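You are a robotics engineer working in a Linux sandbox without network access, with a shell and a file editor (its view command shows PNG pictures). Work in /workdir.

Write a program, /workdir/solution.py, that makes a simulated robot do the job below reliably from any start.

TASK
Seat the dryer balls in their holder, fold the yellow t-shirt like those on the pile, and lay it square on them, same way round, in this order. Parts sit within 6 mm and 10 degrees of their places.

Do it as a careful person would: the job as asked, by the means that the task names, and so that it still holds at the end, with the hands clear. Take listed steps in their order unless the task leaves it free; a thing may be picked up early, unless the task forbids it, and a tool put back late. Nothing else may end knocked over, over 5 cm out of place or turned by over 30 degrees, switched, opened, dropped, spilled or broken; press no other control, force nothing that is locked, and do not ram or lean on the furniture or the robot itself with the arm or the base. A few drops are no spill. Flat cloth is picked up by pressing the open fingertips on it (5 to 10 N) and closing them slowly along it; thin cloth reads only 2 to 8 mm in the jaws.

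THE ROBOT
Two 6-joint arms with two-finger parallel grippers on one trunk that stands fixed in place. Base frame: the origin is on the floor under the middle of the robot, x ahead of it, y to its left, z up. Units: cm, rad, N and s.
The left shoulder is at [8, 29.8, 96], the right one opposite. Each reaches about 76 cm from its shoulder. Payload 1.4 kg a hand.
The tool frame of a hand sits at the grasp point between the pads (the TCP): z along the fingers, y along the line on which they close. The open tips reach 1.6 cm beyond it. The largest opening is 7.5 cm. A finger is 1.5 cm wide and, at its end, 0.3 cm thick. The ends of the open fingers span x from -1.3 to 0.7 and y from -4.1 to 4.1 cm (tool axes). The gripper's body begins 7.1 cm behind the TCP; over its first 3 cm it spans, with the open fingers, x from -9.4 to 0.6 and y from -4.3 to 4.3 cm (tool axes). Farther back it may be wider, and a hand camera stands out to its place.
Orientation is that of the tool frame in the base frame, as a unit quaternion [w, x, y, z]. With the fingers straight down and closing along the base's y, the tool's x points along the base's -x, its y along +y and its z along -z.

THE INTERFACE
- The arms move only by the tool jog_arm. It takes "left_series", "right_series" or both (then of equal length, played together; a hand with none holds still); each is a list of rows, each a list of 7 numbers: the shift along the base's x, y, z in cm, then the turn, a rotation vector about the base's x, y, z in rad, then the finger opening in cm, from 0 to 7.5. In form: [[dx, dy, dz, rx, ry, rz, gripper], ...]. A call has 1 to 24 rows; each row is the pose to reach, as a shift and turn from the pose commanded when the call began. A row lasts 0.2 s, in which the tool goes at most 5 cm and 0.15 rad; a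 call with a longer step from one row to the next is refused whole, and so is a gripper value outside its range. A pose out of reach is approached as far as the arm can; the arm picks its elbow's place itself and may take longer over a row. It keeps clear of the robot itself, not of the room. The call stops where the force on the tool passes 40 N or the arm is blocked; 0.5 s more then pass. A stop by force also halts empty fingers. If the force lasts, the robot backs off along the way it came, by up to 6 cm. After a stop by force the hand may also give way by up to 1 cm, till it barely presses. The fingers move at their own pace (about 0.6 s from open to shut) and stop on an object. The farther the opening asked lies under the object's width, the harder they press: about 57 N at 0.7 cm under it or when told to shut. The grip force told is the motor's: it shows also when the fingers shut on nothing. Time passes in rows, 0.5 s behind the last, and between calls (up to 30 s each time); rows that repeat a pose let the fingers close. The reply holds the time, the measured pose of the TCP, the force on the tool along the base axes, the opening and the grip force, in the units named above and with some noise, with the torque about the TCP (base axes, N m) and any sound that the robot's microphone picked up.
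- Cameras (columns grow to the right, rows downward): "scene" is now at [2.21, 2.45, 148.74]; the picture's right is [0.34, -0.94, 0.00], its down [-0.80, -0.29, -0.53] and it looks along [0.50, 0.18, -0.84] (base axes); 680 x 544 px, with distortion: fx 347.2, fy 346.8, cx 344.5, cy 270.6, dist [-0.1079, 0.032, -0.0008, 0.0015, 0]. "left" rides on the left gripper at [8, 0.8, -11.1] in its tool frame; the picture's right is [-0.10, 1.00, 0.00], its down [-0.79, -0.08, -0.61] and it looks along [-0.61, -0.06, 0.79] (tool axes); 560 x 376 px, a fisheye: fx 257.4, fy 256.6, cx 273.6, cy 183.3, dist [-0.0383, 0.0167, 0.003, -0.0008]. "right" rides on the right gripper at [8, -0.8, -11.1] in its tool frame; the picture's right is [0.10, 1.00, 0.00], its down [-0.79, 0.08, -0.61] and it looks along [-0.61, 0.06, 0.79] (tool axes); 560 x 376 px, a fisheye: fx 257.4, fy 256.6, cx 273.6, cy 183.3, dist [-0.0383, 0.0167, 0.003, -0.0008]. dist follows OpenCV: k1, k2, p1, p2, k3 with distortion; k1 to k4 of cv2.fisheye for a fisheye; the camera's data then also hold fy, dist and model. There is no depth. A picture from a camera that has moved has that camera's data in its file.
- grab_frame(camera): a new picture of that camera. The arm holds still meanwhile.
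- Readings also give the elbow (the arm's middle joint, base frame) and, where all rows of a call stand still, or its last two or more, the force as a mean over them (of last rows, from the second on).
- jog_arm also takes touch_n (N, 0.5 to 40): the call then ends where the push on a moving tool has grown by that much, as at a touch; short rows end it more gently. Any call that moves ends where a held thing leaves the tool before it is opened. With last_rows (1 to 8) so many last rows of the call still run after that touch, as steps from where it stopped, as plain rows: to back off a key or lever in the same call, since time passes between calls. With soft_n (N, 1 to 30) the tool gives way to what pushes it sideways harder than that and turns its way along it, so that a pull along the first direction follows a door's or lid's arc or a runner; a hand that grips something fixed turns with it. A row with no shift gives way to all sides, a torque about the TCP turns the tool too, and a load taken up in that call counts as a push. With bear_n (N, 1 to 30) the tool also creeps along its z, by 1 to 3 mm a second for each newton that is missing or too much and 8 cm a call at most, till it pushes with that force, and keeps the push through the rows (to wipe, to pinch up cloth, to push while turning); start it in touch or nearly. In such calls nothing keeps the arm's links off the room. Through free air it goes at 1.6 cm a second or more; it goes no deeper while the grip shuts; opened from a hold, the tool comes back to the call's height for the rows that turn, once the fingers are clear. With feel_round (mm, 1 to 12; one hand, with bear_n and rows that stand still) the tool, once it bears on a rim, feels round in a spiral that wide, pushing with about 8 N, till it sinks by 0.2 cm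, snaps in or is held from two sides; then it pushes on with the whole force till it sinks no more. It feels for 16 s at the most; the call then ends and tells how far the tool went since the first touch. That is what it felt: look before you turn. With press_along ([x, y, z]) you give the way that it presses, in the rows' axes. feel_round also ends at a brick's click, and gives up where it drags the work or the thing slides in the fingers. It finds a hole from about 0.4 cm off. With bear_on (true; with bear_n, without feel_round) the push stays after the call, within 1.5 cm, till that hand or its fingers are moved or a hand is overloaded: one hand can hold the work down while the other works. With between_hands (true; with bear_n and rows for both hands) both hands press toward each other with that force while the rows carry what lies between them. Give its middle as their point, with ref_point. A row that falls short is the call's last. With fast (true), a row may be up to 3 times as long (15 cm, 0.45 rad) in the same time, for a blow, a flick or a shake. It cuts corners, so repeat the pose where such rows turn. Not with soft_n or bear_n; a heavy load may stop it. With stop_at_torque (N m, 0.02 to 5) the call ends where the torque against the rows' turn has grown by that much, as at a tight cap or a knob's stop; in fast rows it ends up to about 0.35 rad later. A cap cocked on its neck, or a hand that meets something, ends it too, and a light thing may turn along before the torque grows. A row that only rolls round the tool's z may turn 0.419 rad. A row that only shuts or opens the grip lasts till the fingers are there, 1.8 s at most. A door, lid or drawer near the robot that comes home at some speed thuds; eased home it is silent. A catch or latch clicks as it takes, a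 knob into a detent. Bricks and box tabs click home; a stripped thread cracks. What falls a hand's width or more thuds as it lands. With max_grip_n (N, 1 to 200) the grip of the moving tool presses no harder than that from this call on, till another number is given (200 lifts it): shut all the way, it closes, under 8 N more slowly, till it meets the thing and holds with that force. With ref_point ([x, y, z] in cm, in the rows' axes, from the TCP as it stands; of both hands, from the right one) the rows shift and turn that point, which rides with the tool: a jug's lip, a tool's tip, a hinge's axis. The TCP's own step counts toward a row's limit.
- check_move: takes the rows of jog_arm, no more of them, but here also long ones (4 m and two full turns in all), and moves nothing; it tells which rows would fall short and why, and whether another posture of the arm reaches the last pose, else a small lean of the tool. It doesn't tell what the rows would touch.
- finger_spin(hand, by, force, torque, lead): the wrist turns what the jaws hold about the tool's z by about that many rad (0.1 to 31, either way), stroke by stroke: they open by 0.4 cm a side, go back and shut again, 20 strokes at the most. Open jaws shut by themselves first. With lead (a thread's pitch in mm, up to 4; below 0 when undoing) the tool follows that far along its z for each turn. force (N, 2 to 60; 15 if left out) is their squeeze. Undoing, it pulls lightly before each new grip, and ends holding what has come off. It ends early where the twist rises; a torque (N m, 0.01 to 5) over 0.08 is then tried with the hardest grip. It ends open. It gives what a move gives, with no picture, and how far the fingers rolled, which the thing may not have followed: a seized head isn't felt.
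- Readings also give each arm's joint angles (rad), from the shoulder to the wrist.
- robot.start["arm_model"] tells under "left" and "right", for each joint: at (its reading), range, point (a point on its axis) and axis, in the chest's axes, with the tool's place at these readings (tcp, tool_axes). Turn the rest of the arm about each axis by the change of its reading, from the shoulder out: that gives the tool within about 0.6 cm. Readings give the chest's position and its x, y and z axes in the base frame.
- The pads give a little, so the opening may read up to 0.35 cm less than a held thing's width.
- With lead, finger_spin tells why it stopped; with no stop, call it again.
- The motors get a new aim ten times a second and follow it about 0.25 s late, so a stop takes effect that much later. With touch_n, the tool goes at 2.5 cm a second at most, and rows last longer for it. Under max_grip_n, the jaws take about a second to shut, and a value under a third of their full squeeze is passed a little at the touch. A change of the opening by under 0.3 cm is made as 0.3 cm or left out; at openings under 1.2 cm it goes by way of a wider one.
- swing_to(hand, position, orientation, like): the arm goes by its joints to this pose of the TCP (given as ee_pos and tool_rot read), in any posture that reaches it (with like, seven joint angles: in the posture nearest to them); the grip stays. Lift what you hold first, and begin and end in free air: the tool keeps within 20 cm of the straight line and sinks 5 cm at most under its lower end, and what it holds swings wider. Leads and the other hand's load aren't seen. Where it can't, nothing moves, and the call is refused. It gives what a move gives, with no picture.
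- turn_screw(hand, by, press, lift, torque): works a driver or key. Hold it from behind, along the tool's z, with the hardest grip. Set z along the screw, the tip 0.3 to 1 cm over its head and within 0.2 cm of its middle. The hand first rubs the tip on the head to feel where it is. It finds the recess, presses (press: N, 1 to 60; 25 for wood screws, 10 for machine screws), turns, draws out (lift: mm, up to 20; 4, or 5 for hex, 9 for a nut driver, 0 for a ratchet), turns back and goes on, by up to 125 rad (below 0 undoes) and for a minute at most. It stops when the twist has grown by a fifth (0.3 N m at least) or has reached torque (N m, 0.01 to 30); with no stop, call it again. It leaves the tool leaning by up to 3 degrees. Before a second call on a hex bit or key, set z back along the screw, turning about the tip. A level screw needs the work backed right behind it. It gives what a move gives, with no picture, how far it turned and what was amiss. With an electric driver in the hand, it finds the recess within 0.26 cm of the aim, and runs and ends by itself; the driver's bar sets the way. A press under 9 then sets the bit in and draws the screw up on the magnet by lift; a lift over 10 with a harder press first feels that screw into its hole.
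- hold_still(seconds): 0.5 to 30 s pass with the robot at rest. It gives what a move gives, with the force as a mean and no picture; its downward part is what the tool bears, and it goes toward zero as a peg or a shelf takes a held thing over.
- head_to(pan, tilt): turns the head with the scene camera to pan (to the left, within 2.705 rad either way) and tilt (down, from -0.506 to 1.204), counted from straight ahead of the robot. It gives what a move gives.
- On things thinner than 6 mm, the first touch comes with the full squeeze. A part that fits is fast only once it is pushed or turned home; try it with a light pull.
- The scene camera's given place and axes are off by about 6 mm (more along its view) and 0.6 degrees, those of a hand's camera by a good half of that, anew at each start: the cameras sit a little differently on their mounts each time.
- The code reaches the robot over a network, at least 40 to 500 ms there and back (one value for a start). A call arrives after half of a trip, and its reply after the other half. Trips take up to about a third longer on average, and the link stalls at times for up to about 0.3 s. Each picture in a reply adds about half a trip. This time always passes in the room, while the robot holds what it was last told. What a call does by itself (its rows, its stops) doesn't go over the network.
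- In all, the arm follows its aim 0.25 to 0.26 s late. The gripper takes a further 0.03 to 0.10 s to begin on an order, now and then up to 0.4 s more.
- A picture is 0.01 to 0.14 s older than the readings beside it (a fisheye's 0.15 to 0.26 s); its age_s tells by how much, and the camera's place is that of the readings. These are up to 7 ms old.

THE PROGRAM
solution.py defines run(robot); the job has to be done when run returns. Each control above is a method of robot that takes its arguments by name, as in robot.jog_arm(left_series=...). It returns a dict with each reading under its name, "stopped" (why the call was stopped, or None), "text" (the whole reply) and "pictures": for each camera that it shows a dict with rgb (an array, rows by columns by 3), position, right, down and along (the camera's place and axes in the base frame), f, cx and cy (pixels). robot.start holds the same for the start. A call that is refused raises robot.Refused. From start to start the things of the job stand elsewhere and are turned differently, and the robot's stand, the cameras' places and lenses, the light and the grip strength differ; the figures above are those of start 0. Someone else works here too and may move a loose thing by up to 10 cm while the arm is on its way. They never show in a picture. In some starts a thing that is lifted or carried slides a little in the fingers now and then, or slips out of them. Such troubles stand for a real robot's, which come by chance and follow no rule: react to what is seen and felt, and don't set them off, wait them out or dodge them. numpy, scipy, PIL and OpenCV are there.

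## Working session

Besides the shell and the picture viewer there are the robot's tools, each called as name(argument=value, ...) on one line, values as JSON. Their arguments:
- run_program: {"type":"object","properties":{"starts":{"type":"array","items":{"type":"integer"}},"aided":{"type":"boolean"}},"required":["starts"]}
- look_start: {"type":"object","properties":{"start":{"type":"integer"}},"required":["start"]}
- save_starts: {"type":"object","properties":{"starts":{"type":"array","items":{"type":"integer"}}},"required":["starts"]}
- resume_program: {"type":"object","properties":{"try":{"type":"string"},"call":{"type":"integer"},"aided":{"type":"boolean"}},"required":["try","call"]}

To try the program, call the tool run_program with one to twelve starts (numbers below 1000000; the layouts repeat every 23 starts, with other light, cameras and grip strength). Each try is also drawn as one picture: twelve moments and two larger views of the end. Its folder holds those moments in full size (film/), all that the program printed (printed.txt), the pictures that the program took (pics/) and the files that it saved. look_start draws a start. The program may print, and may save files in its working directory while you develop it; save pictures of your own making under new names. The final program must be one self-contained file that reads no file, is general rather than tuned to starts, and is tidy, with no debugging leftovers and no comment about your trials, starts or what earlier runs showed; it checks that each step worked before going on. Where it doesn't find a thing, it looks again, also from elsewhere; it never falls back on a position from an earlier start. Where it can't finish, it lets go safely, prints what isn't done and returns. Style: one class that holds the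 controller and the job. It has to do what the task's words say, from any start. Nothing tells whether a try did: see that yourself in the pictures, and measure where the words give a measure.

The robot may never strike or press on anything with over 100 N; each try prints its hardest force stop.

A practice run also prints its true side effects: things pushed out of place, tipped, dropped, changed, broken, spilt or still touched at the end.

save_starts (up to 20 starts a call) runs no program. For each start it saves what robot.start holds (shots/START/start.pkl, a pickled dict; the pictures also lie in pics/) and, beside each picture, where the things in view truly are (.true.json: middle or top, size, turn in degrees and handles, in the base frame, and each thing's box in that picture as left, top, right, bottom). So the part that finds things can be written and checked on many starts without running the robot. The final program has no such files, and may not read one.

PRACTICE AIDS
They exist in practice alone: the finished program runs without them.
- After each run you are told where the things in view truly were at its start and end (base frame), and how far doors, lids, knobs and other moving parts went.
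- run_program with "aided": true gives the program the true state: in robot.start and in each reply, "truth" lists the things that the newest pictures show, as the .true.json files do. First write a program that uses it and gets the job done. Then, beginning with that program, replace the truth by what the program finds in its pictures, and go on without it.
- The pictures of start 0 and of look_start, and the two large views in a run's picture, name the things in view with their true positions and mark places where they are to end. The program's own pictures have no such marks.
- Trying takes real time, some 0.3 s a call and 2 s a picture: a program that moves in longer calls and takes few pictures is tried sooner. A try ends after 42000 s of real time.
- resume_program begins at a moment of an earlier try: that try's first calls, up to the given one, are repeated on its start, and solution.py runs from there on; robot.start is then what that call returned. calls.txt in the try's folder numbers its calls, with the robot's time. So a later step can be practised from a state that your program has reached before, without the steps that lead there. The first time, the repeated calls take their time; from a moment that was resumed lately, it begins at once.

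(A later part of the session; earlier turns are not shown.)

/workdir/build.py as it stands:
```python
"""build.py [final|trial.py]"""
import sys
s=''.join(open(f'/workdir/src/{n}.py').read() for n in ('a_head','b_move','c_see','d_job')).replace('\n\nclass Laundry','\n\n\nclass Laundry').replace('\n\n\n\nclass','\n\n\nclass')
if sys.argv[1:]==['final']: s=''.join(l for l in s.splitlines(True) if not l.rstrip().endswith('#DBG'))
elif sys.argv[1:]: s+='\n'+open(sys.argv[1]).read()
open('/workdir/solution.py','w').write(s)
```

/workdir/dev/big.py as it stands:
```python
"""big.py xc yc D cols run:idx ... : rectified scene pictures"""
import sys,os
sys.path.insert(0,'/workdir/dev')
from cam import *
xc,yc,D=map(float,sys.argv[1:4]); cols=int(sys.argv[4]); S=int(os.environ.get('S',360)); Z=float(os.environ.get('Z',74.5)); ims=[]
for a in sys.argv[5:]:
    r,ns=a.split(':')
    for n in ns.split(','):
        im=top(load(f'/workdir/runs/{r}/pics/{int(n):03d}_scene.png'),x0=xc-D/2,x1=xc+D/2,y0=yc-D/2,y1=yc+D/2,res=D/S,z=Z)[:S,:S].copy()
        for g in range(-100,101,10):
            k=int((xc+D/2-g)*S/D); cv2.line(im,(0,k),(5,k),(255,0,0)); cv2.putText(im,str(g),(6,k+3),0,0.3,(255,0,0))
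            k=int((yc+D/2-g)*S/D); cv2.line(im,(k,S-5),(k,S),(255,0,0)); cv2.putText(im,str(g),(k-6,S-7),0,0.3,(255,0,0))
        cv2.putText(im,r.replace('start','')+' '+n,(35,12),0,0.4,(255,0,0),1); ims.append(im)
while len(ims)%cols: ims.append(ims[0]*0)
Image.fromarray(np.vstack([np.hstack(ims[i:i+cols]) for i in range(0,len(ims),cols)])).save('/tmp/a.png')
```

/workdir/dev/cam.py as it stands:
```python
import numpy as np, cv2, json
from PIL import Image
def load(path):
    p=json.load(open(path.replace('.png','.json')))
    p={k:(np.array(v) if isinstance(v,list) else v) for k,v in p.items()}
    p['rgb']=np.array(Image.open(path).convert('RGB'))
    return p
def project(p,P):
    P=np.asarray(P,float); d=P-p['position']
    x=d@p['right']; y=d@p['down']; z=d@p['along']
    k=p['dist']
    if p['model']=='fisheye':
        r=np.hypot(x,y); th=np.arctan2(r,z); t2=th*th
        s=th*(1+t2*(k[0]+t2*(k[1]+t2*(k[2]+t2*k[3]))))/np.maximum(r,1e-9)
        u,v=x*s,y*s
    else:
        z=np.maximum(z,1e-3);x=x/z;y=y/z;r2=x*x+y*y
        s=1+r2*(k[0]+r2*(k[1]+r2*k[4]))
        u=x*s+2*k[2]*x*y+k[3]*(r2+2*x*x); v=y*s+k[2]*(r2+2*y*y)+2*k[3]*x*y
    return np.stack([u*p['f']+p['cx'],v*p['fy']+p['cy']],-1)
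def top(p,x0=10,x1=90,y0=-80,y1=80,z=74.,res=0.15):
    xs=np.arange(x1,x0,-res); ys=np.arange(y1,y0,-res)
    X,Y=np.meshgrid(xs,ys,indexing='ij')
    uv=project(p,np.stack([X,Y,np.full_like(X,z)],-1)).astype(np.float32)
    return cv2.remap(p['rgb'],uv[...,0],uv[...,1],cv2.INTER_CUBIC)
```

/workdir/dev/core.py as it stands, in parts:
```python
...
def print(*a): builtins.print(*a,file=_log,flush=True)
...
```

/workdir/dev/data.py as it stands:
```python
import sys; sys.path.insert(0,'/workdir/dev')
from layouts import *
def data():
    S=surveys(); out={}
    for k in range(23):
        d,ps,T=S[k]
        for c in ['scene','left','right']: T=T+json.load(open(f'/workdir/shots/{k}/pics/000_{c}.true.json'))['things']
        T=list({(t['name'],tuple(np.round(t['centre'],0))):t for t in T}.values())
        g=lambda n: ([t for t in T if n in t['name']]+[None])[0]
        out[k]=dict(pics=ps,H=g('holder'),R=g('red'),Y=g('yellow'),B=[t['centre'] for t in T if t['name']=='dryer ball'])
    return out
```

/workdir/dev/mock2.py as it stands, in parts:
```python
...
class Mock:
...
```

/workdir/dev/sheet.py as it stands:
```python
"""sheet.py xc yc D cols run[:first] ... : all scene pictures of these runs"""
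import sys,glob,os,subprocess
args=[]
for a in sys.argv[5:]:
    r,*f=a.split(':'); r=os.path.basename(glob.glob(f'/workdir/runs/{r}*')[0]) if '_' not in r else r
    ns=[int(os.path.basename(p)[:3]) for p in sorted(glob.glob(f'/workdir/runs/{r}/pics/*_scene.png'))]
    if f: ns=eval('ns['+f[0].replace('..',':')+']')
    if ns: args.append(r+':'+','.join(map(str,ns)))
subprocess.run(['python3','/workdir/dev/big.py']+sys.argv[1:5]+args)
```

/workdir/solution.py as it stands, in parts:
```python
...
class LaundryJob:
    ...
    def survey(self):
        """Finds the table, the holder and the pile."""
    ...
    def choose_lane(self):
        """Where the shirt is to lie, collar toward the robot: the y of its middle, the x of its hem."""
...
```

View /tmp/a.png

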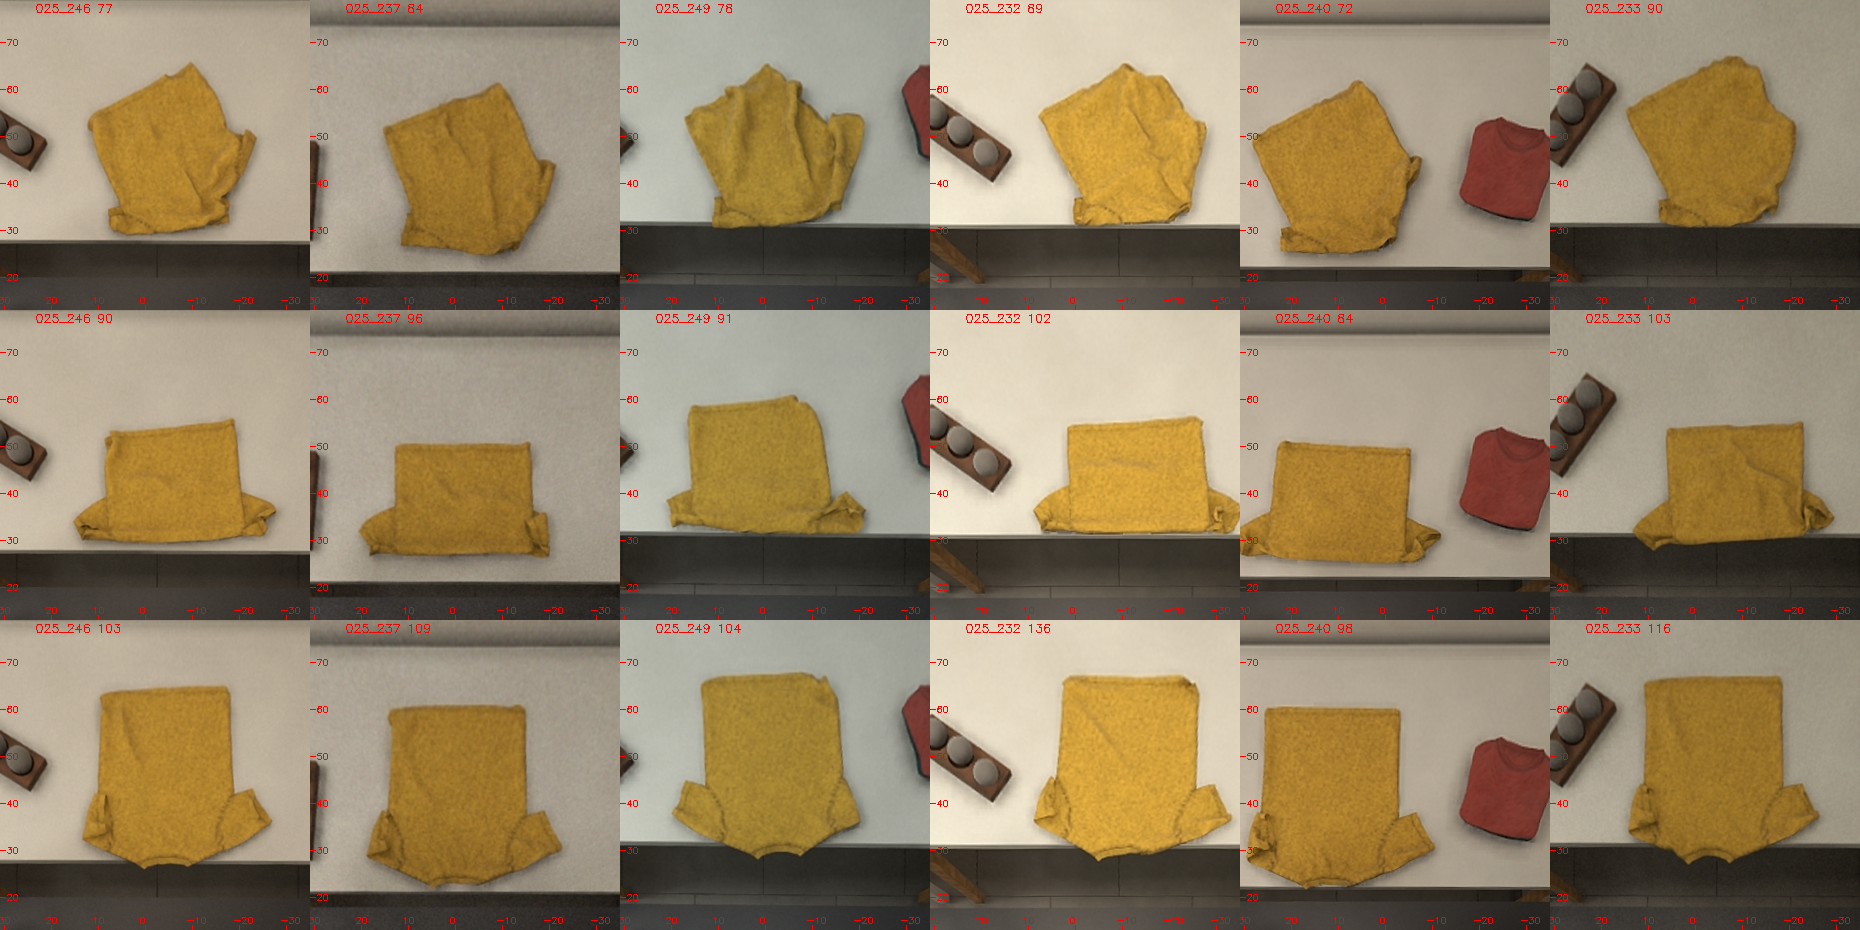

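```bash
cd /workdir && python3 - <<'E'
from PIL import Image
import glob,os,numpy as np
rows=[]
for s,ns in ((246,(77,103)),(240,(72,98)),(233,(90,116))):
    L=[int(os.path.basename(p)[:3]) for p in sorted(glob.glob(f'runs/025_start{s}/pics/*_left.png'))]
    pick=[max(n for n in L if n<ns[0])]+[min(n for n in L if n>k) for k in ns]
    rows.append(np.hstack([np.array(Image.open(f'runs/025_start{s}/pics/{n:03d}_left.png').convert('RGB'))[:300,30:530] for n in pick]))
Image.fromarray(np.vstack(rows)).save('/tmp/a.png')
E
```

```text
(no output)
```

View /tmp/a.png

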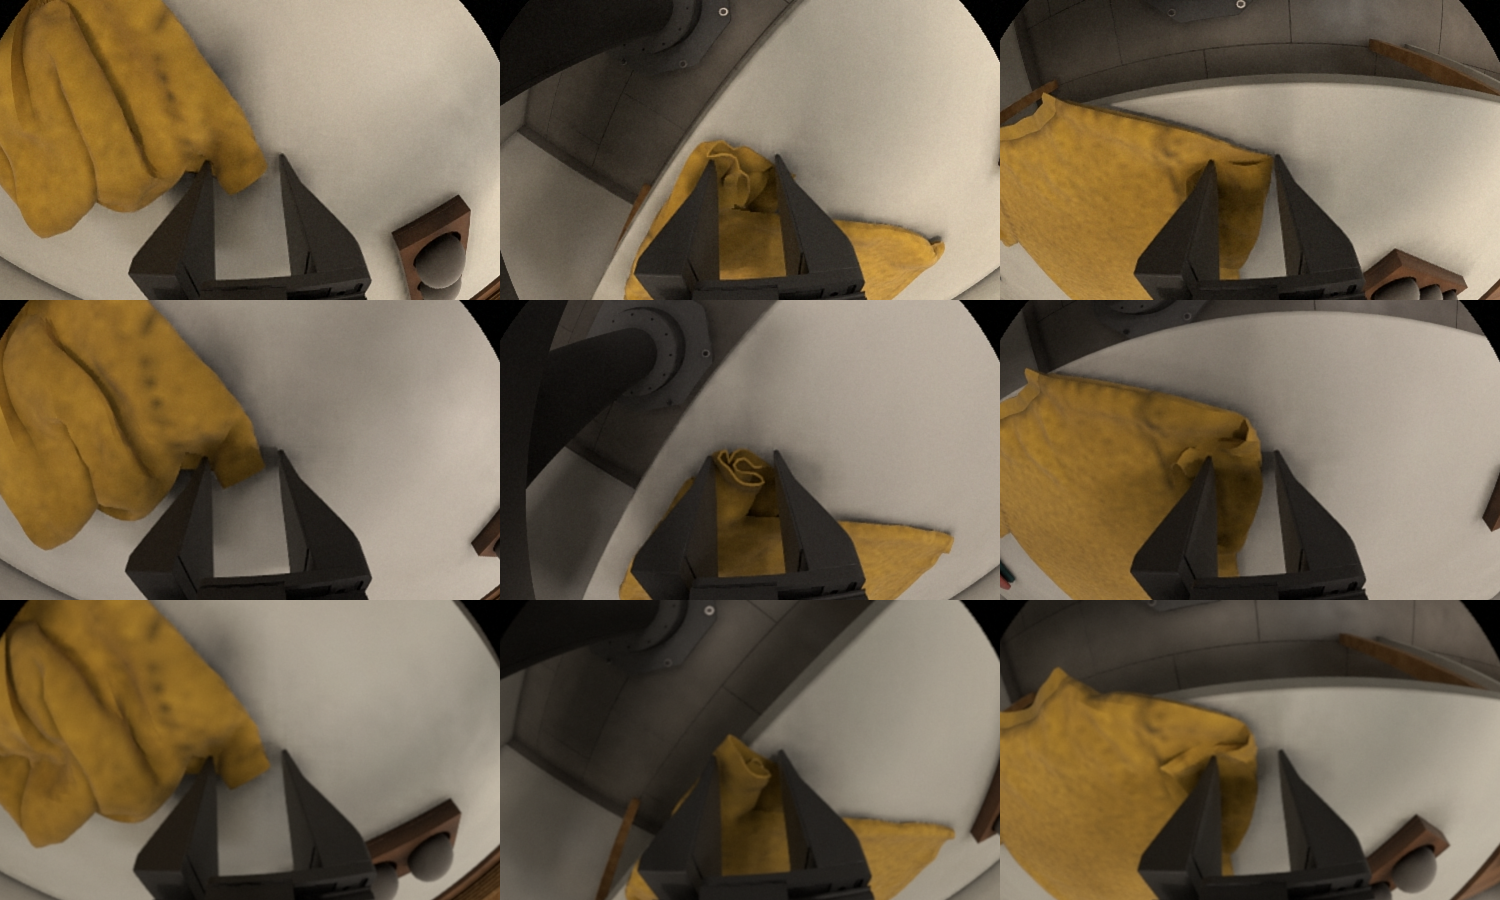

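```bash
cd /workdir && cat dev/mock2.py | cut -c1-260; cat dev/mock.py | head -40 | cut -c1-200
```

```text
"""kinematic stand-in: mock2.py layouts..."""
import pickle,numpy as np,sys,os,builtins,time
sys.path.insert(0,'/workdir/dev')
from data import data
from cam import load
from scipy.spatial.transform import Rotation as Rot
D=data()
class Refused(Exception): pass
def turned(path,c,c1,a=0):
    p=load('/workdir/runs/'+path+'_scene.png'); R=Rot.from_euler('z',a,degrees=True)
    p['position']=R.apply(p['position']-[*c,0])+[*c1,0]
    for k in('right','down','along'): p[k]=R.apply(p[k])
    return p
class Mock:
    Refused=Refused
    def __init__(s,st,g):
        s.start=pickle.load(open(f'/workdir/shots/{st}/start.pkl','rb')); s.n={k:v for k,v in s.start.items()}; s.g=g; s.st=st; s.tag=''; s.cmd={h:np.array(s.n[h+'_ee_pos']) for h in('left','right')}
    def check_move(s,**kw): return {'text':'every row is in reach'}
    def jog_arm(s,**kw):
        n=dict(s.n); g=s.g
        for h in('left','right'):
            rows=kw.get(h+'_series')
            if not rows: continue
            assert len(rows)<=24
            p=s.cmd[h];q=n[h+'_tool_rot'];R=Rot.from_quat([*q[1:],q[0]]); pr=np.zeros(7); bad=[]; low=[]
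            for r in np.array(rows):
                assert np.linalg.norm(r[:3]-pr[:3])<=5 and (Rot.from_rotvec(r[3:6])*Rot.from_rotvec(pr[3:6]).inv()).magnitude()<=.15 and 0<=r[6]<=7.5,(r,pr,s.tag)
                pr=r; Q=Rot.from_rotvec(r[3:6])*R; tip=p+r[:3]+Q.apply(g['TIP']); m=g['posture'](h,tip,Q)
                if m[0]<0.0: bad.append((np.round(tip),round(m[0],2)))
                t=tip.copy(); t[2]=max(t[2],74.3); low.append(s.job.headroom(t,Q))
            if bad: print('  UNREACH',s.tag,h,len(bad),min(bad,key=lambda b:b[1]))
            if min(low)<0.8: print('  LOW',s.tag,h,round(min(low),1))
            q=Q.as_quat(); s.cmd[h]=p+pr[:3]; n[h+'_ee_pos']=list(p+pr[:3]+[0,0,max(0,74.3-tip[2])]); n[h+'_tool_rot']=[q[3],*q[:3]]; n[h+'_opening']=4.6 if pr[6]==4.0 and s.tag=='balls' else max(pr[6],.3); N=len(rows)
        n['t']=round(n['t']+N*.2+.7,1); n['stopped']=None; s.n=n; return n
    def head_to(s,**kw): return s.n
    def grab_frame(s,camera):
        P=dict(s.start['pictures']); j=s.job; t=s.tag; to=(j.hem,j.lane)
        P['scene']={'turn_heap':lambda:turned('016_start85/pics/042',(44,-4),(j.hem-20,j.lane)),
          'shake_out_heap':lambda:turned('016_start85/pics/054',(63,0),to),'hang_by_sleeves':lambda:turned('016_start108/pics/065',(63,-1),to),
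          'hang_by_hem':lambda:turned('018_start85/pics/078',(66.2,-3.3),to),'fold_sleeveleft':lambda:turned('018_start85/pics/086',(66.2,-3.3),to),
          'fold_cornerleft':lambda:turned('018_start85/pics/094',(66.2,-3.3),to),'fold_sleeveright':lambda:turned('015_start85/pics/098',(66.5,-3.3),to),
          'fold_cornerright':lambda:turned('015_start85/pics/106',(66.5,-3.3),to),'fold_in_half':lambda:turned('020_start85/pics/122',(57,-4),(max(57,j.edge+22),j.lane)),
          'drag_onto_pile':lambda:turned('021_start85/pics/142',(47.6,-49.7),j.pile.centre,j.pile.yaw+25)}.get(t,lambda:D[s.st]['pics'][0])()
        return {'pictures':P}
for st in map(int,sys.argv[1:]):
    g={}; exec(open('/workdir/solution.py').read(),g)
    if not os.environ.get('V'): g['note']=lambda *a: print(' ',m.tag,*[round(float(x),1) if isinstance(x,float) else x for x in a]) if a[0] in('FAILED','  NO STANCE','LANE','CORNER','  tow bend') or a[0]=='  stance' and a[-1]>45 else None
    print('==',st); m=Mock(st,g); J=g['LaundryJob']; j=m.job=J(m)
    for name in 'turn_heap shake_out_heap hang_by_sleeves hang_by_hem fold_sleeve fold_corner fold_in_half drag_onto_pile'.split():
        def w(*a,f=getattr(j,name),name=name,**k):
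            m.tag=name+(a[1] if name in('fold_sleeve','fold_corner') else ''); r=f(*a,**k)
            if name=='shake_out_heap': m.tag=name
            return r
        setattr(j,name,w)
    def balls():
        j.survey(); m.tag='balls'; j.ball_in_view=lambda p,place: place; j.holder_in_view=lambda p: j.holder; B=j.find_loose_balls()
        for k,b in enumerate(B):
            j.find_loose_balls=lambda:[b]
            j.fetch_ball(); j.seat_ball(k); j.park('left','right',wide=True)
        m.tag=''; j.survey=lambda:(j.park('left','right',wide=True),j.look())
    j.seat_balls=balls; t=time.time()
    j.run(); print(m.n['t'],'cpu',round(time.time()-t))
"""kinematic stand-in to catch errors before a slow run"""
import pickle,json,numpy as np,sys,os,glob,builtins
sys.path.insert(0,'/workdir/dev')
from cam import load
from scipy.spatial.transform import Rotation as Rot
class Refused(Exception): pass
def turned(path,c,c1,a):
    p=load('/workdir/runs/'+path+'_scene.png'); R=Rot.from_euler('z',a,degrees=True)
    p['position']=R.apply(p['position']-[*c,0])+[*c1,0]
    for k in('right','down','along'): p[k]=R.apply(p[k])
    return p
class Mock:
    Refused=Refused
    def __init__(s,st,g):
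        s.start=pickle.load(open(f'/workdir/shots/{st%23}/start.pkl','rb')); s.n=dict(s.start); s.g=g; s.st=st
        th={}
        for c in ['scene','left','right']:
            for t in json.load(open(f'/workdir/shots/{st%23}/pics/000_{c}.true.json'))['things']: th[(t['name'],tuple(t['centre']))]=t
        s.truth=list(th.values()); s.k=0
    def check_move(s,**kw): return {'text':'every row is in reach'}
    def jog_arm(s,**kw):
        n=dict(s.n)
        for h in('left','right'):
            rows=kw.get(h+'_series')
            if not rows: continue
            assert len(rows)<=24
            p=np.array(n[h+'_ee_pos']);q=n[h+'_tool_rot'];R=Rot.from_quat([*q[1:],q[0]]); pr=np.zeros(7); f=3 if kw.get('fast') else 1
            bad=[]
            for r in np.array(rows):
                assert np.linalg.norm(r[:3]-pr[:3])<=5*f and (Rot.from_rotvec(r[3:6])*Rot.from_rotvec(pr[3:6]).inv()).magnitude()<=.15*f and 0<=r[6]<=7.5,(r,pr)
                pr=r; Q=Rot.from_rotvec(r[3:6])*R; m=s.g['ik'](h,p+r[:3]+Q.apply(s.g['TIP']),Q)
                if m[0]<0.02: bad.append((np.round(p+r[:3]),round(m[0],2)))
            if bad: print('UNREACH',s.g.get('TAG'),h,len(bad),min(bad,key=lambda b:b[1]))
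            q=(Rot.from_rotvec(pr[3:6])*R).as_quat(); n[h+'_ee_pos']=list(p+pr[:3]); n[h+'_tool_rot']=[q[3],*q[:3]]; n[h+'_opening']=max(pr[6],.3); N=len(rows)
        n['t']=round(n['t']+N*.2+.7,1); n['stopped']=None; s.n=n; return n
    def head_to(s,**kw): return s.n
    def hold_still(s,**kw): return s.n
    def grab_frame(s,camera):
        P=dict(s.start['pictures']); T=s.truth; tag=s.g.get('TAG'); far=s.st//23%6>=3; y={}
        A='014_start85/pics/0'; B='015_start85/pics/'
```

```bash
cd /workdir && python3 build.py && cat > dev/lanes.py <<'E'
import sys; sys.argv=sys.argv[:1]
exec(open('/workdir/dev/mock2.py').read())
for st in range(23):
    g={}; exec(open('/workdir/solution.py').read(),g); g['note']=lambda *a:None
    m=Mock(st,g); j=m.job=g['LaundryJob'](m); j.survey(); j.choose_lane()
    x,y=j.obstacles[:,:2].T; hs=j.obstacles[:,2]>78.5
    print(st,'edge %.1f hem %.1f lane %d'%(j.edge,j.hem,j.lane),'holder',j.holder.centre.round(),round(j.holder.yaw),'ymin %.0f'%y[hs].min(),'pile',j.pile.centre.round(),round(j.pile.yaw),'ymax %.0f'%y[~hs].max())
E
python3 dev/lanes.py
```

```text
0 edge 31.8 hem 66.3 lane 8 holder [44. 39.] 95 ymin 28 pile [ 58. -21.] -23 ymax -10
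1 edge 26.4 hem 62.9 lane -10 holder [53. 19.] 126 ymin 9 pile [ 49. -67.] 38 ymax -54
2 edge 31.2 hem 65.7 lane -11 holder [49. 23.] 54 ymin 13 pile [ 63. -55.] -8 ymax -45
3 edge 30.4 hem 65.0 lane -4 holder [52. 25.] 145 ymin 16 pile [ 49. -54.] -5 ymax -44
4 edge 22.8 hem 60.0 lane -16 holder [48. 15.] -168 ymin 9 pile [ 50. -55.] 38 ymax -43
5 edge 32.4 hem 66.9 lane -5 holder [58. 25.] -175 ymin 20 pile [ 63. -40.] -19 ymax -29
6 edge 26.8 hem 63.3 lane -5 holder [44. 31.] 68 ymin 20 pile [ 55. -50.] 11 ymax -39
7 edge 20.8 hem 60.0 lane -1 holder [38. 32.] 175 ymin 27 pile [ 43. -53.] 3 ymax -44
8 edge 26.4 hem 62.9 lane -19 holder [37. 16.] 88 ymin 6 pile [ 41. -66.] -4 ymax -57
9 edge 36.2 hem 70.7 lane -10 holder [59. 21.] 94 ymin 10 pile [ 55. -41.] 30 ymax -29
10 edge 22.2 hem 60.0 lane 11 holder [35. 60.] 99 ymin 50 pile [ 42. -25.] -16 ymax -14
11 edge 20.2 hem 60.0 lane -4 holder [48. 26.] 138 ymin 17 pile [ 39. -48.] -7 ymax -38
12 edge 27.0 hem 63.5 lane -14 holder [47.  8.] -170 ymin 3 pile [ 45. -41.] 24 ymax -29
13 edge 27.8 hem 64.3 lane -4 holder [46. 27.] 166 ymin 21 pile [ 54. -41.] -2 ymax -32
14 edge 31.6 hem 66.1 lane 4 holder [56. 53.] -140 ymin 44 pile [ 47. -32.] 16 ymax -21
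15 edge 31.8 hem 66.3 lane -5 holder [60. 23.] 178 ymin 19 pile [ 61. -55.] 15 ymax -44
16 edge 26.6 hem 63.1 lane -4 holder [50. 32.] 57 ymin 22 pile [ 47. -49.] -26 ymax -37
17 edge 26.4 hem 62.9 lane -2 holder [58. 28.] 177 ymin 24 pile [ 39. -58.] 4 ymax -49
18 edge 21.2 hem 60.0 lane -7 holder [50. 24.] 50 ymin 14 pile [ 50. -39.] 1 ymax -30
19 edge 31.0 hem 65.5 lane 0 holder [53. 39.] 46 ymin 29 pile [ 54. -37.] 16 ymax -26
20 edge 22.2 hem 60.0 lane 0 holder [46. 31.] 153 ymin 23 pile [ 48. -55.] 26 ymax -43
21 edge 30.8 hem 65.3 lane -6 holder [56. 26.] 97 ymin 15 pile [ 53. -52.] -2 ymax -43
22 edge 32.0 hem 66.5 lane -11 holder [50. 24.] 109 ymin 14 pile [ 50. -51.] 22 ymax -39
```

```bash
cd /workdir && python3 - <<'E'
from PIL import Image
import glob,os,numpy as np
def last(s,h,k): return sorted(glob.glob(f'runs/025_start{s}/pics/*_{h}.png'))[k]
P=[[last(249,'left',-3),last(246,'left',-1),last(240,'left',-1)],[last(249,'right',-3),last(246,'right',-2),last(240,'right',-2)]]
Image.fromarray(np.vstack([np.hstack([np.array(Image.open(p).convert('RGB').crop((130,40,430,260)).resize((600,440))) for p in r]) for r in P])).save('/tmp/a.png')
E
for s in 249 246 240; do grep -A8 HALF runs/025_start$s/log.txt | head -9 | cut -c1-150; done
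```

```text
HALF 38.65 pull 11.85 0.4 0.3
  stance [(-80, 28, 28), (80, 28, 30)] gap 17.11 cost 4.2
  shift left [-0.7 -0.3] + [0.8 0.1] n 209 cost 0.31
  touch left [32.2  4.9 75. ] target [31.7  5.5 74.2] goal [32.5  5.6] [-0.9, 1.3, 4.4]
  shift right [-0.3  0.1] + [ 0.8 -1.5] n 212 cost 0.29
  touch right [31.3 -7.  74.4] target [30.7 -7.5 73.4] goal [31.5 -9. ] [-2.1, -0.7, 6.7]
  closed left 251.1 [33.4  5.  75. ] [-0.1, 1.4, 8.2] 0.0
  closed right 251.1 [31.7 -9.5 74.3] [-2.5, -3.3, 11.4] 0.0
LOOK 257.5 2134 area 724 []
HALF 37.89 pull 10.48 -0.15 0.04
  stance [(-80, 28, 30), (80, 28, 28)] gap 17.23 cost 4.2
  shift left [-1.   0.9] + [ 0.5 -0.8] n 269 cost 0.28
  touch left [29.9  0.7 74.5] target [29.2  1.7 73.4] goal [29.7  0.9] [-1.4, 1.1, 6.7]
  shift right no edge
  touch right [ 31.5 -11.   75.5] target [ 31.  -11.3  74.2] goal [ 31.  -11.3] [-3.0, -3.3, 10.3]
  closed left 262.5 [30.3  0.4 74.5] [-0.7, 1.4, 7.7] 0.2
  closed right 262.5 [ 32.  -10.9  75.6] [-0.8, -1.1, 8.7] 0.22
  carried True 267.2 [(array([55.7,  2.1, 76.6]), 0.2, [-2.2, 1.4, 0.4]), (array([ 55.7, -10.2,  76.7]), 0.22, [-2.2, -0.7, 0.8])]
HALF 37.95 pull 8.95 -0.1 -0.1
  stance [(-80, 28, 28), (80, 28, 35)] gap 18.14 cost 4.2
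  shift left [-0.4  0.3] + [ 1.  -0.3] n 156 cost 0.22
  touch left [29.4 16.5 74.5] target [28.4 17.2 73.4] goal [29.4 16.9] [-3.9, 2.7, 13.5]
  shift right [-0.6 -0.3] + [ 1.1 -0.9] n 57 cost 0.48
  touch right [29.7  4.  74.3] target [29.2  3.2 73.4] goal [29.2  3.2] [-0.3, -1.8, 3.6]
  closed left 357.1 [30.9 16.5 74.6] [0.3, 0.5, 9.0] 0.2
  closed right 357.1 [29.7  3.9 74.3] [0.5, -1.1, 5.0] 0.17
  carried True 361.9 [(array([57.6, 17. , 76.7]), 0.2, [-4.4, 1.3, -0.3]), (array([55.2,  3.4, 76.5]), 0.17, [3.4, 2.2, -0.9])]
```

View /tmp/a.png

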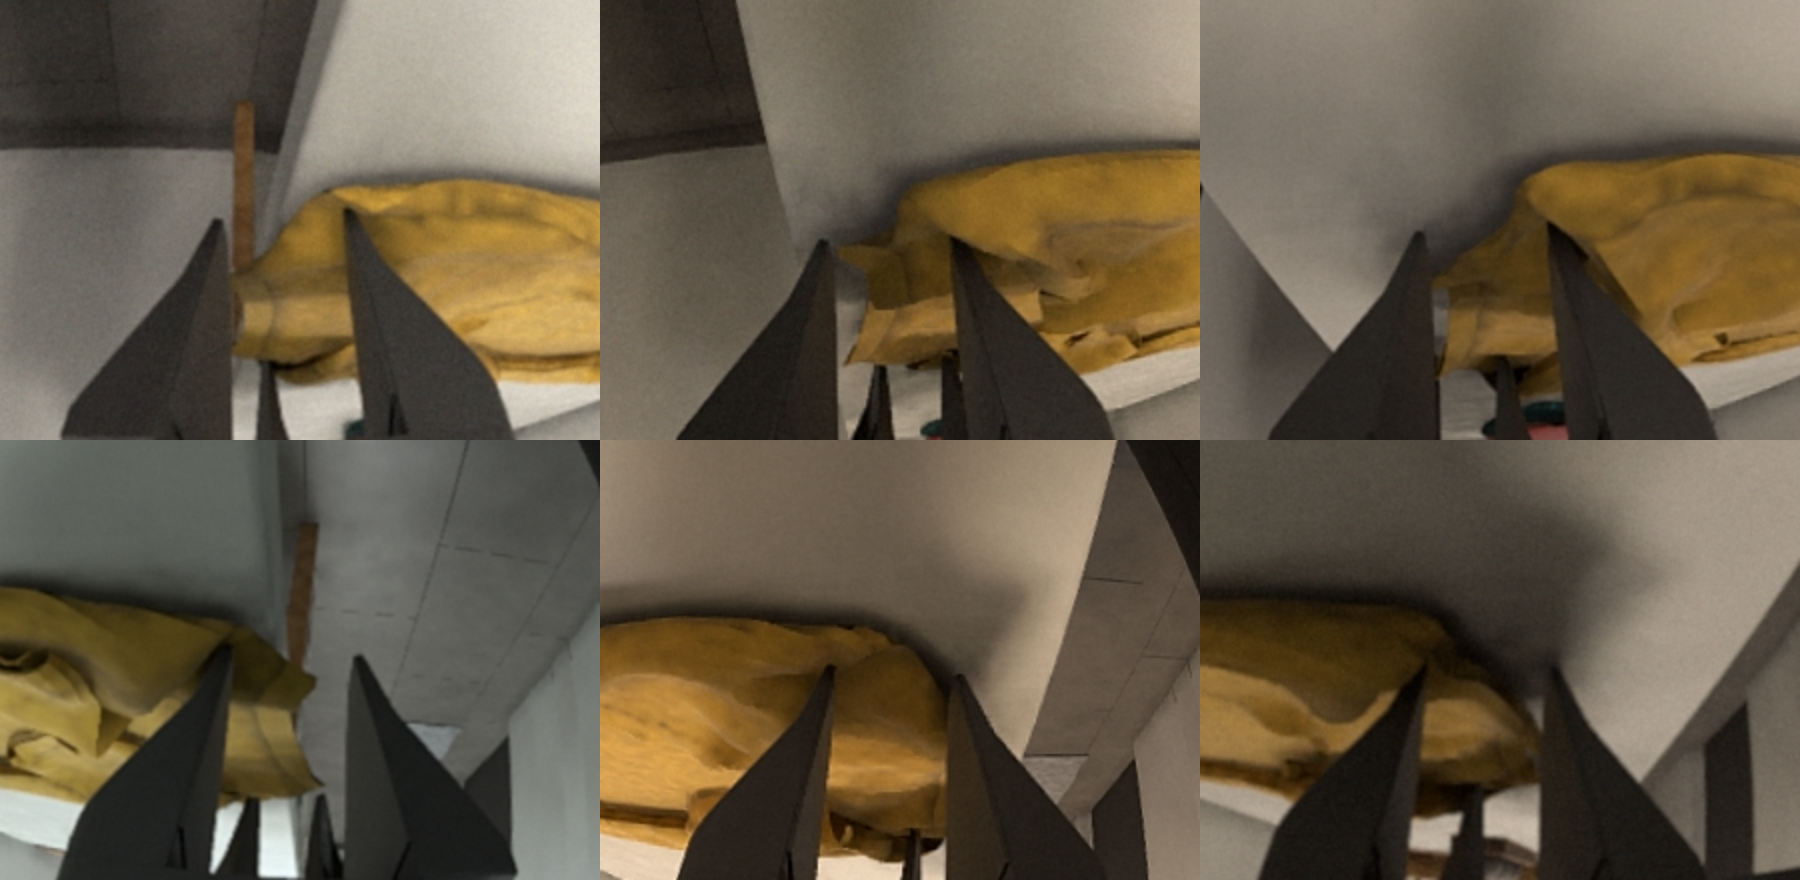

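```bash
cd /workdir && for r in 021 022 023 024; do ls runs/${r}_start85/pics/*_scene.png | tail -7 | xargs -n1 basename | cut -c1-3 | tr '\n' ' '; echo; done; tail -n 26 runs/024_start85/solution.py | cut -c1-330; Z=78 S=300 python3 dev/sheet.py 50 -40 60 6 021_start85:-3.. 022_start85:-3.. 023_start85:-6.. 024_start85:-6..
```

```text
125 126 133 135 137 139 142 
126 127 134 136 138 140 143 
145 146 152 
146 147 153 
    def arc(s,a,e,a1,e1,z1=1.9):
        m=(e+e1)/2; r=(e-e1)/2
        return [(a,e,0)]+[(a+(a1-a)*t/180,m+r*np.cos(np.radians(t)),0.8+r*0.95*np.sin(np.radians(t))) for t in (35,80,130)]+[(a1,e1,z1)]
    def packet(s,yaw):
        C=s.view.C; a=min(yaw+np.arange(-40,41.),key=lambda a:np.ptp(C@dirn(a))*np.ptp(C@dirn(a+90))); u=dirn(a); A=C@u; B=C@perp(u)
        c=u*(A.min()+A.max())/2+perp(u)*(B.min()+B.max())/2; print('  packet',c,a,round(np.ptp(B),1),round(np.ptp(A),1)); return c,u,np.ptp(B),np.ptp(A)
def trail(p0,th0,p1,th1,ell):
    g=np.arange(-40,41,2.); K=(p0+p1)/2+np.stack(np.meshgrid(g,g),-1).reshape(-1,2); t=np.linspace(0,1,41)[:,None,None]
    P=(1-t)**3*p0+3*t*(1-t)**2*(p0+K)/2+3*t*t*(1-t)*K+t**3*p1; th=np.full(len(K),np.radians(th0)); TH=[th]; side=0; length=0
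    for d in np.diff(P,axis=0):
        a=np.arctan2(d[:,1],d[:,0])-th; ds=np.linalg.norm(d,axis=1); th=th+ds*np.sin(a)/ell; TH.append(th); side=np.maximum(side,1-np.cos(a)); length=length+ds
    k=(abs(wrap(np.degrees(th)-th1))+25*side+0.2*length).argmin()
    print('  trail',K[k],wrap(np.degrees(th[k])-th1),np.degrees(np.arccos(1-side[k])),length[k])
    return [(P[i,k],np.degrees(TH[i][k])) for i in range(0,41,4)]
def run(robot):
    b=Job(robot); b.shift={'left':V(0.6,-0.3),'right':V(1.4,0.7)}; h='right'
    def show(): b.look('x'); print('   ',[(t['name'][7:11],t['centre'],t['yaw']) for t in b.things if 'folded' in t['name']])
    def slide(p,q,turn,z,force,y0):
        p=at(p+b.shift[h],z); q=at(q+b.shift[h],z)
        R=keep(h,p,orient(y0)); b.move({h:[b.via(h,p+UP*9,R),(p+UP*9,keep(h,p+UP*9,R),7.5),(p,R,7.5,2.5)]})
        dz=-3.3; b.move({h:[(p+UP*dz,None,None,1.0)]},free=False)
        print('  pressed',b.tip(h),b.now[h+'_contact_force'],b.now[h+'_opening'])
        Q=Rot.from_euler('z',turn,degrees=True)*R
        b.move({h:[(q+UP*dz,Q,None,1.0)]},free=False); print('  slid',b.tip(h),b.now[h+'_contact_force'])
        b.move({h:[(q+UP*9,keep(h,q+UP*9,Q),None)]}); b.park(h)
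    show(); slide(V(48.9,-47.3),V(47.6,-49.7),4,81,2,-25); show()
```

View /tmp/a.png

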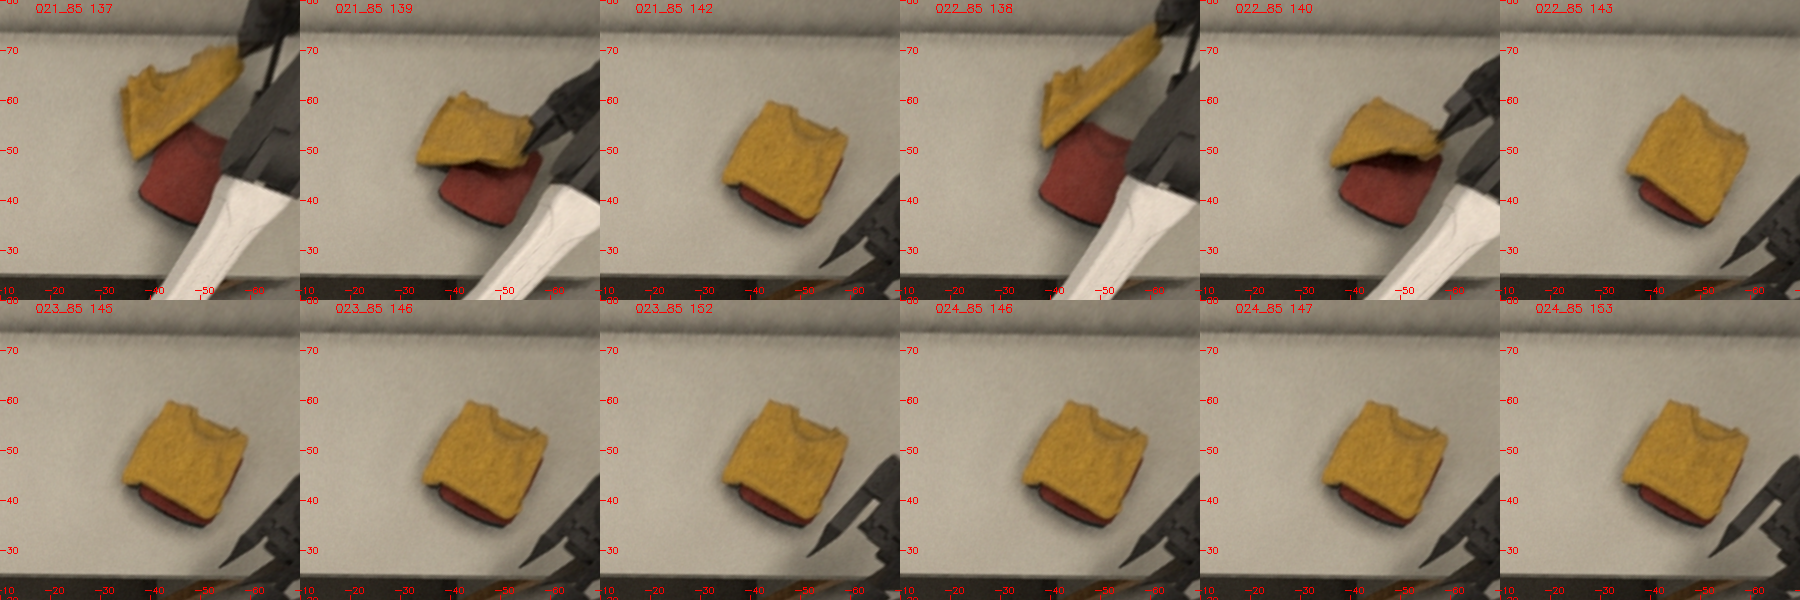

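```bash
cd /workdir && cat > dev/pinches.py <<'E'
import re,glob,sys,numpy as np
F=lambda s:[float(x) for x in re.findall(r'-?\d+\.?\d*',s)]
rows=[]
for run in sys.argv[1:]:
  for f in sorted(glob.glob(f'/workdir/runs/{run}*/log.txt')):
    T={};step=''
    for l in open(f):
        if re.match('LAY|SLEEVE|CORNER|HALF|DRAG',l): step=l.split()[0]; T={}
        if l.startswith('  stance'): st=np.reshape(F(l.split('gap')[0]),(-1,3))
        if l.startswith('  touch'): T[l.split()[1]]=F(l)
        if l.startswith('  closed'):
            h=l.split()[1]; v=F(l); t=T[h]; sh=np.array([6,30 if h=='left' else -30]); d=np.array(v[1:3])-sh; r=np.hypot(*d); u=d/r
            s=st[0 if h=='left' or len(st)==1 else 1]; e=np.array(v[1:3])-t[6:8]
            rows.append((r,s[1],(s[0]-np.degrees(np.arctan2(d[1],d[0]))+180)%360-180,e@u,e@[-u[1],u[0]],t[2]-74,v[3]-74,v[6],v[7],step,f.split('/')[3][-3:]))
rows.sort(); R=np.array([r[:9] for r in rows])
for lo,hi in ((0,33),(33,42),(42,50),(50,56),(56,60),(60,70)):
    m=(R[:,0]>lo)&(R[:,0]<=hi)
    if m.any(): print(lo,hi,'n',m.sum(),'empty',(R[m,8]<.08).sum(),'tilt %.0f out %.2f+-%.2f side %.2f+-%.2f z0 %.2f z1 %.2f F %.1f'%(R[m,1].mean(),R[m,3].mean(),R[m,3].std(),R[m,4].mean(),R[m,4].std(),R[m,5].mean(),R[m,6].mean(),R[m,7].mean()))
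for r in rows:
    if r[8]<.08: print(np.round(r[:9],1).tolist(),*r[9:])
E
python3 dev/pinches.py 025
```

```text
0 33 n 18 empty 4 tilt 13 out 0.13+-0.70 side -0.06+-0.35 z0 0.09 z1 -0.07 F 7.7
33 42 n 26 empty 7 tilt 14 out 0.61+-0.57 side 0.04+-0.30 z0 0.23 z1 0.12 F 5.7
42 50 n 20 empty 1 tilt 4 out 0.05+-0.39 side 0.00+-0.15 z0 0.37 z1 0.27 F 3.8
50 56 n 7 empty 3 tilt 18 out 0.16+-0.14 side -0.15+-0.20 z0 0.61 z1 0.57 F 3.3
56 60 n 8 empty 2 tilt 29 out 0.31+-0.09 side -0.24+-0.23 z0 0.76 z1 0.71 F 3.2
60 70 n 13 empty 5 tilt 39 out 0.51+-0.22 side -0.00+-0.30 z0 1.05 z1 1.00 F 2.2
[26.3, 28.0, 49.1, -0.1, -0.1, -3.3, -4.8, -1.9, 0.0] HALF 232
[30.8, 36.0, 39.7, -2.0, 0.3, 0.9, -0.8, -0.3, 0.0] HALF 233
[32.9, 28.0, 41.4, -0.2, -0.5, 0.4, 0.3, 11.4, 0.0] HALF 249
[32.9, 28.0, 41.4, -0.0, -0.4, 0.4, 0.3, 10.6, 0.0] HALF 249
[33.1, 28.0, 41.0, -0.1, -0.6, 0.4, 0.3, 11.8, 0.0] HALF 249
[36.9, 28.0, -37.3, 1.3, 0.1, 0.9, 0.9, 6.6, 0.0] HALF 249
[37.1, 28.0, -37.6, 1.1, 0.2, 1.0, 1.0, 8.2, 0.0] HALF 249
[37.4, 28.0, -37.5, 1.3, 0.1, 0.9, 1.0, 5.8, 0.0] HALF 249
[37.7, 28.0, -33.4, 1.2, 0.2, 0.9, 1.0, 6.7, 0.0] HALF 233
[40.0, 28.0, -25.3, 0.1, 0.4, -2.8, -4.2, -0.1, 0.0] HALF 232
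[41.1, 28.0, -25.2, 0.2, 0.7, -2.9, -4.5, 1.0, 0.0] HALF 232
[42.4, 28.0, -25.3, -0.7, 0.0, 1.0, -0.6, -0.1, 0.0] HALF 232
[54.0, 20.0, -37.0, 0.2, -0.2, 0.7, 0.7, 2.4, 0.0] CORNER 240
[54.5, 20.0, -36.7, 0.2, -0.3, 0.6, 0.7, 2.9, 0.0] CORNER 240
[55.0, 20.0, -36.6, 0.0, -0.2, 0.7, 0.7, 4.3, 0.0] CORNER 240
[56.6, 28.0, -42.1, 0.2, -0.3, 0.9, 0.8, 3.5, 0.0] LAY 232
[57.3, 28.0, -42.7, 0.3, -0.1, 0.8, 0.8, 3.2, 0.0] LAY 232
[60.8, 36.0, -20.4, 0.1, -0.3, 0.9, 0.7, 1.8, 0.0] CORNER 246
[61.4, 36.0, 16.3, 0.4, 0.0, 0.6, 0.4, 1.3, 0.0] CORNER 240
[61.7, 36.0, 16.3, 0.7, 0.2, 0.4, 0.4, 2.0, 0.0] CORNER 240
[62.5, 36.0, 16.8, 0.7, 0.2, 0.4, 0.4, 2.3, 0.0] CORNER 240
[63.7, 43.0, 17.3, 0.8, 0.2, 0.4, 0.4, 1.5, 0.0] CORNER 240
```

```bash
cd /workdir && grep -c STOPPED runs/025_*/log.txt; grep -B6 STOPPED runs/025_start240/log.txt | cut -c1-220 | head -24; python3 -c "
from PIL import Image
im=Image.open('runs/025_start240/film.png'); print(im.size); im.resize((im.width*3//4,im.height*3//4)).save('/tmp/a.png')"
```

```text
runs/025_start232/log.txt:0
runs/025_start233/log.txt:0
runs/025_start237/log.txt:0
runs/025_start240/log.txt:5
runs/025_start246/log.txt:0
runs/025_start249/log.txt:0
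  STOPPED 5.9 stopped in row 17 (right hand): the arm was blocked (forearm on something outside); the commanded pose is now the measured one [] [array([12.5, 47.5, 99.9]), array([ 12.2, -42.7, 100.3])]
--
BALL [35.9 27.2 76.3] of 3 cups [0, 1, 2] [0.94, 0.9, 0.89] 0.55
  ball seen [-0.6  0.6  0. ] 0.9 fine [-0.5  0.6  0.4]
  at ball left [35.3 27.9 75.9] want [35.4 27.9 75.9] yaw 0.0 tilt 0.0 [-0.1, 0.2, 0.1]
  holding 4.85 48.4
  holder seen [-0.1  0.3] 0.0 0.79
  down [33.  68.6 77. ] want [32.8 68.7 76.4] tilt 3.0 [-1.6, -3.1, 2.1] 4.85
  STOPPED 25.3 stopped in row 9 (right hand): the arm was blocked (forearm on something outside); the commanded pose is now the measured one [] [array([13.4, 49.5, 99.2]), array([ 11.3, -41.1, 100.9])]
--
BALL [47.2 40.3 76.4] of 1 cups [0] [0.9] 0.65
  ball seen [0.  0.3 0. ] 0.94 fine [-0.   0.4  0.4]
  at ball left [46.6 40.7 75.9] want [46.6 40.8 75.9] yaw 0.0 tilt 0.0 [-0.2, 0.1, 0.3]
  holding 4.9 50.5
  holder seen [-0.5  0.3] 2.0 0.51
  down [34.7 56.3 76.6] want [34.6 56.2 76.4] tilt 0.0 [-1.9, 0.4, 3.6] 4.9
  STOPPED 64.2 stopped in row 3 (right hand): the arm was blocked (forearm on something outside); the commanded pose is now the measured one [] [array([33.6, 55.8, 87.1]), array([ 10.5, -41.8, 101.6])]
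--
  touch right [29.7  4.  74.3] target [29.2  3.2 73.4] goal [29.2  3.2] [-0.3, -1.8, 3.6]
  closed left 357.1 [30.9 16.5 74.6] [0.3, 0.5, 9.0] 0.2
  closed right 357.1 [29.7  3.9 74.3] [0.5, -1.1, 5.0] 0.17
  carried True 361.9 [(array([57.6, 17. , 76.7]), 0.2, [-4.4, 1.3, -0.3]), (array([55.2,  3.4, 76.5]), 0.17, [3.4, 2.2, -0.9])]
LOOK 368.7 2993 area 458 []
  packet [49.9 10.3] -5.0 L 21.3 W 24.72 fill 0.87
(1280, 1000)
```

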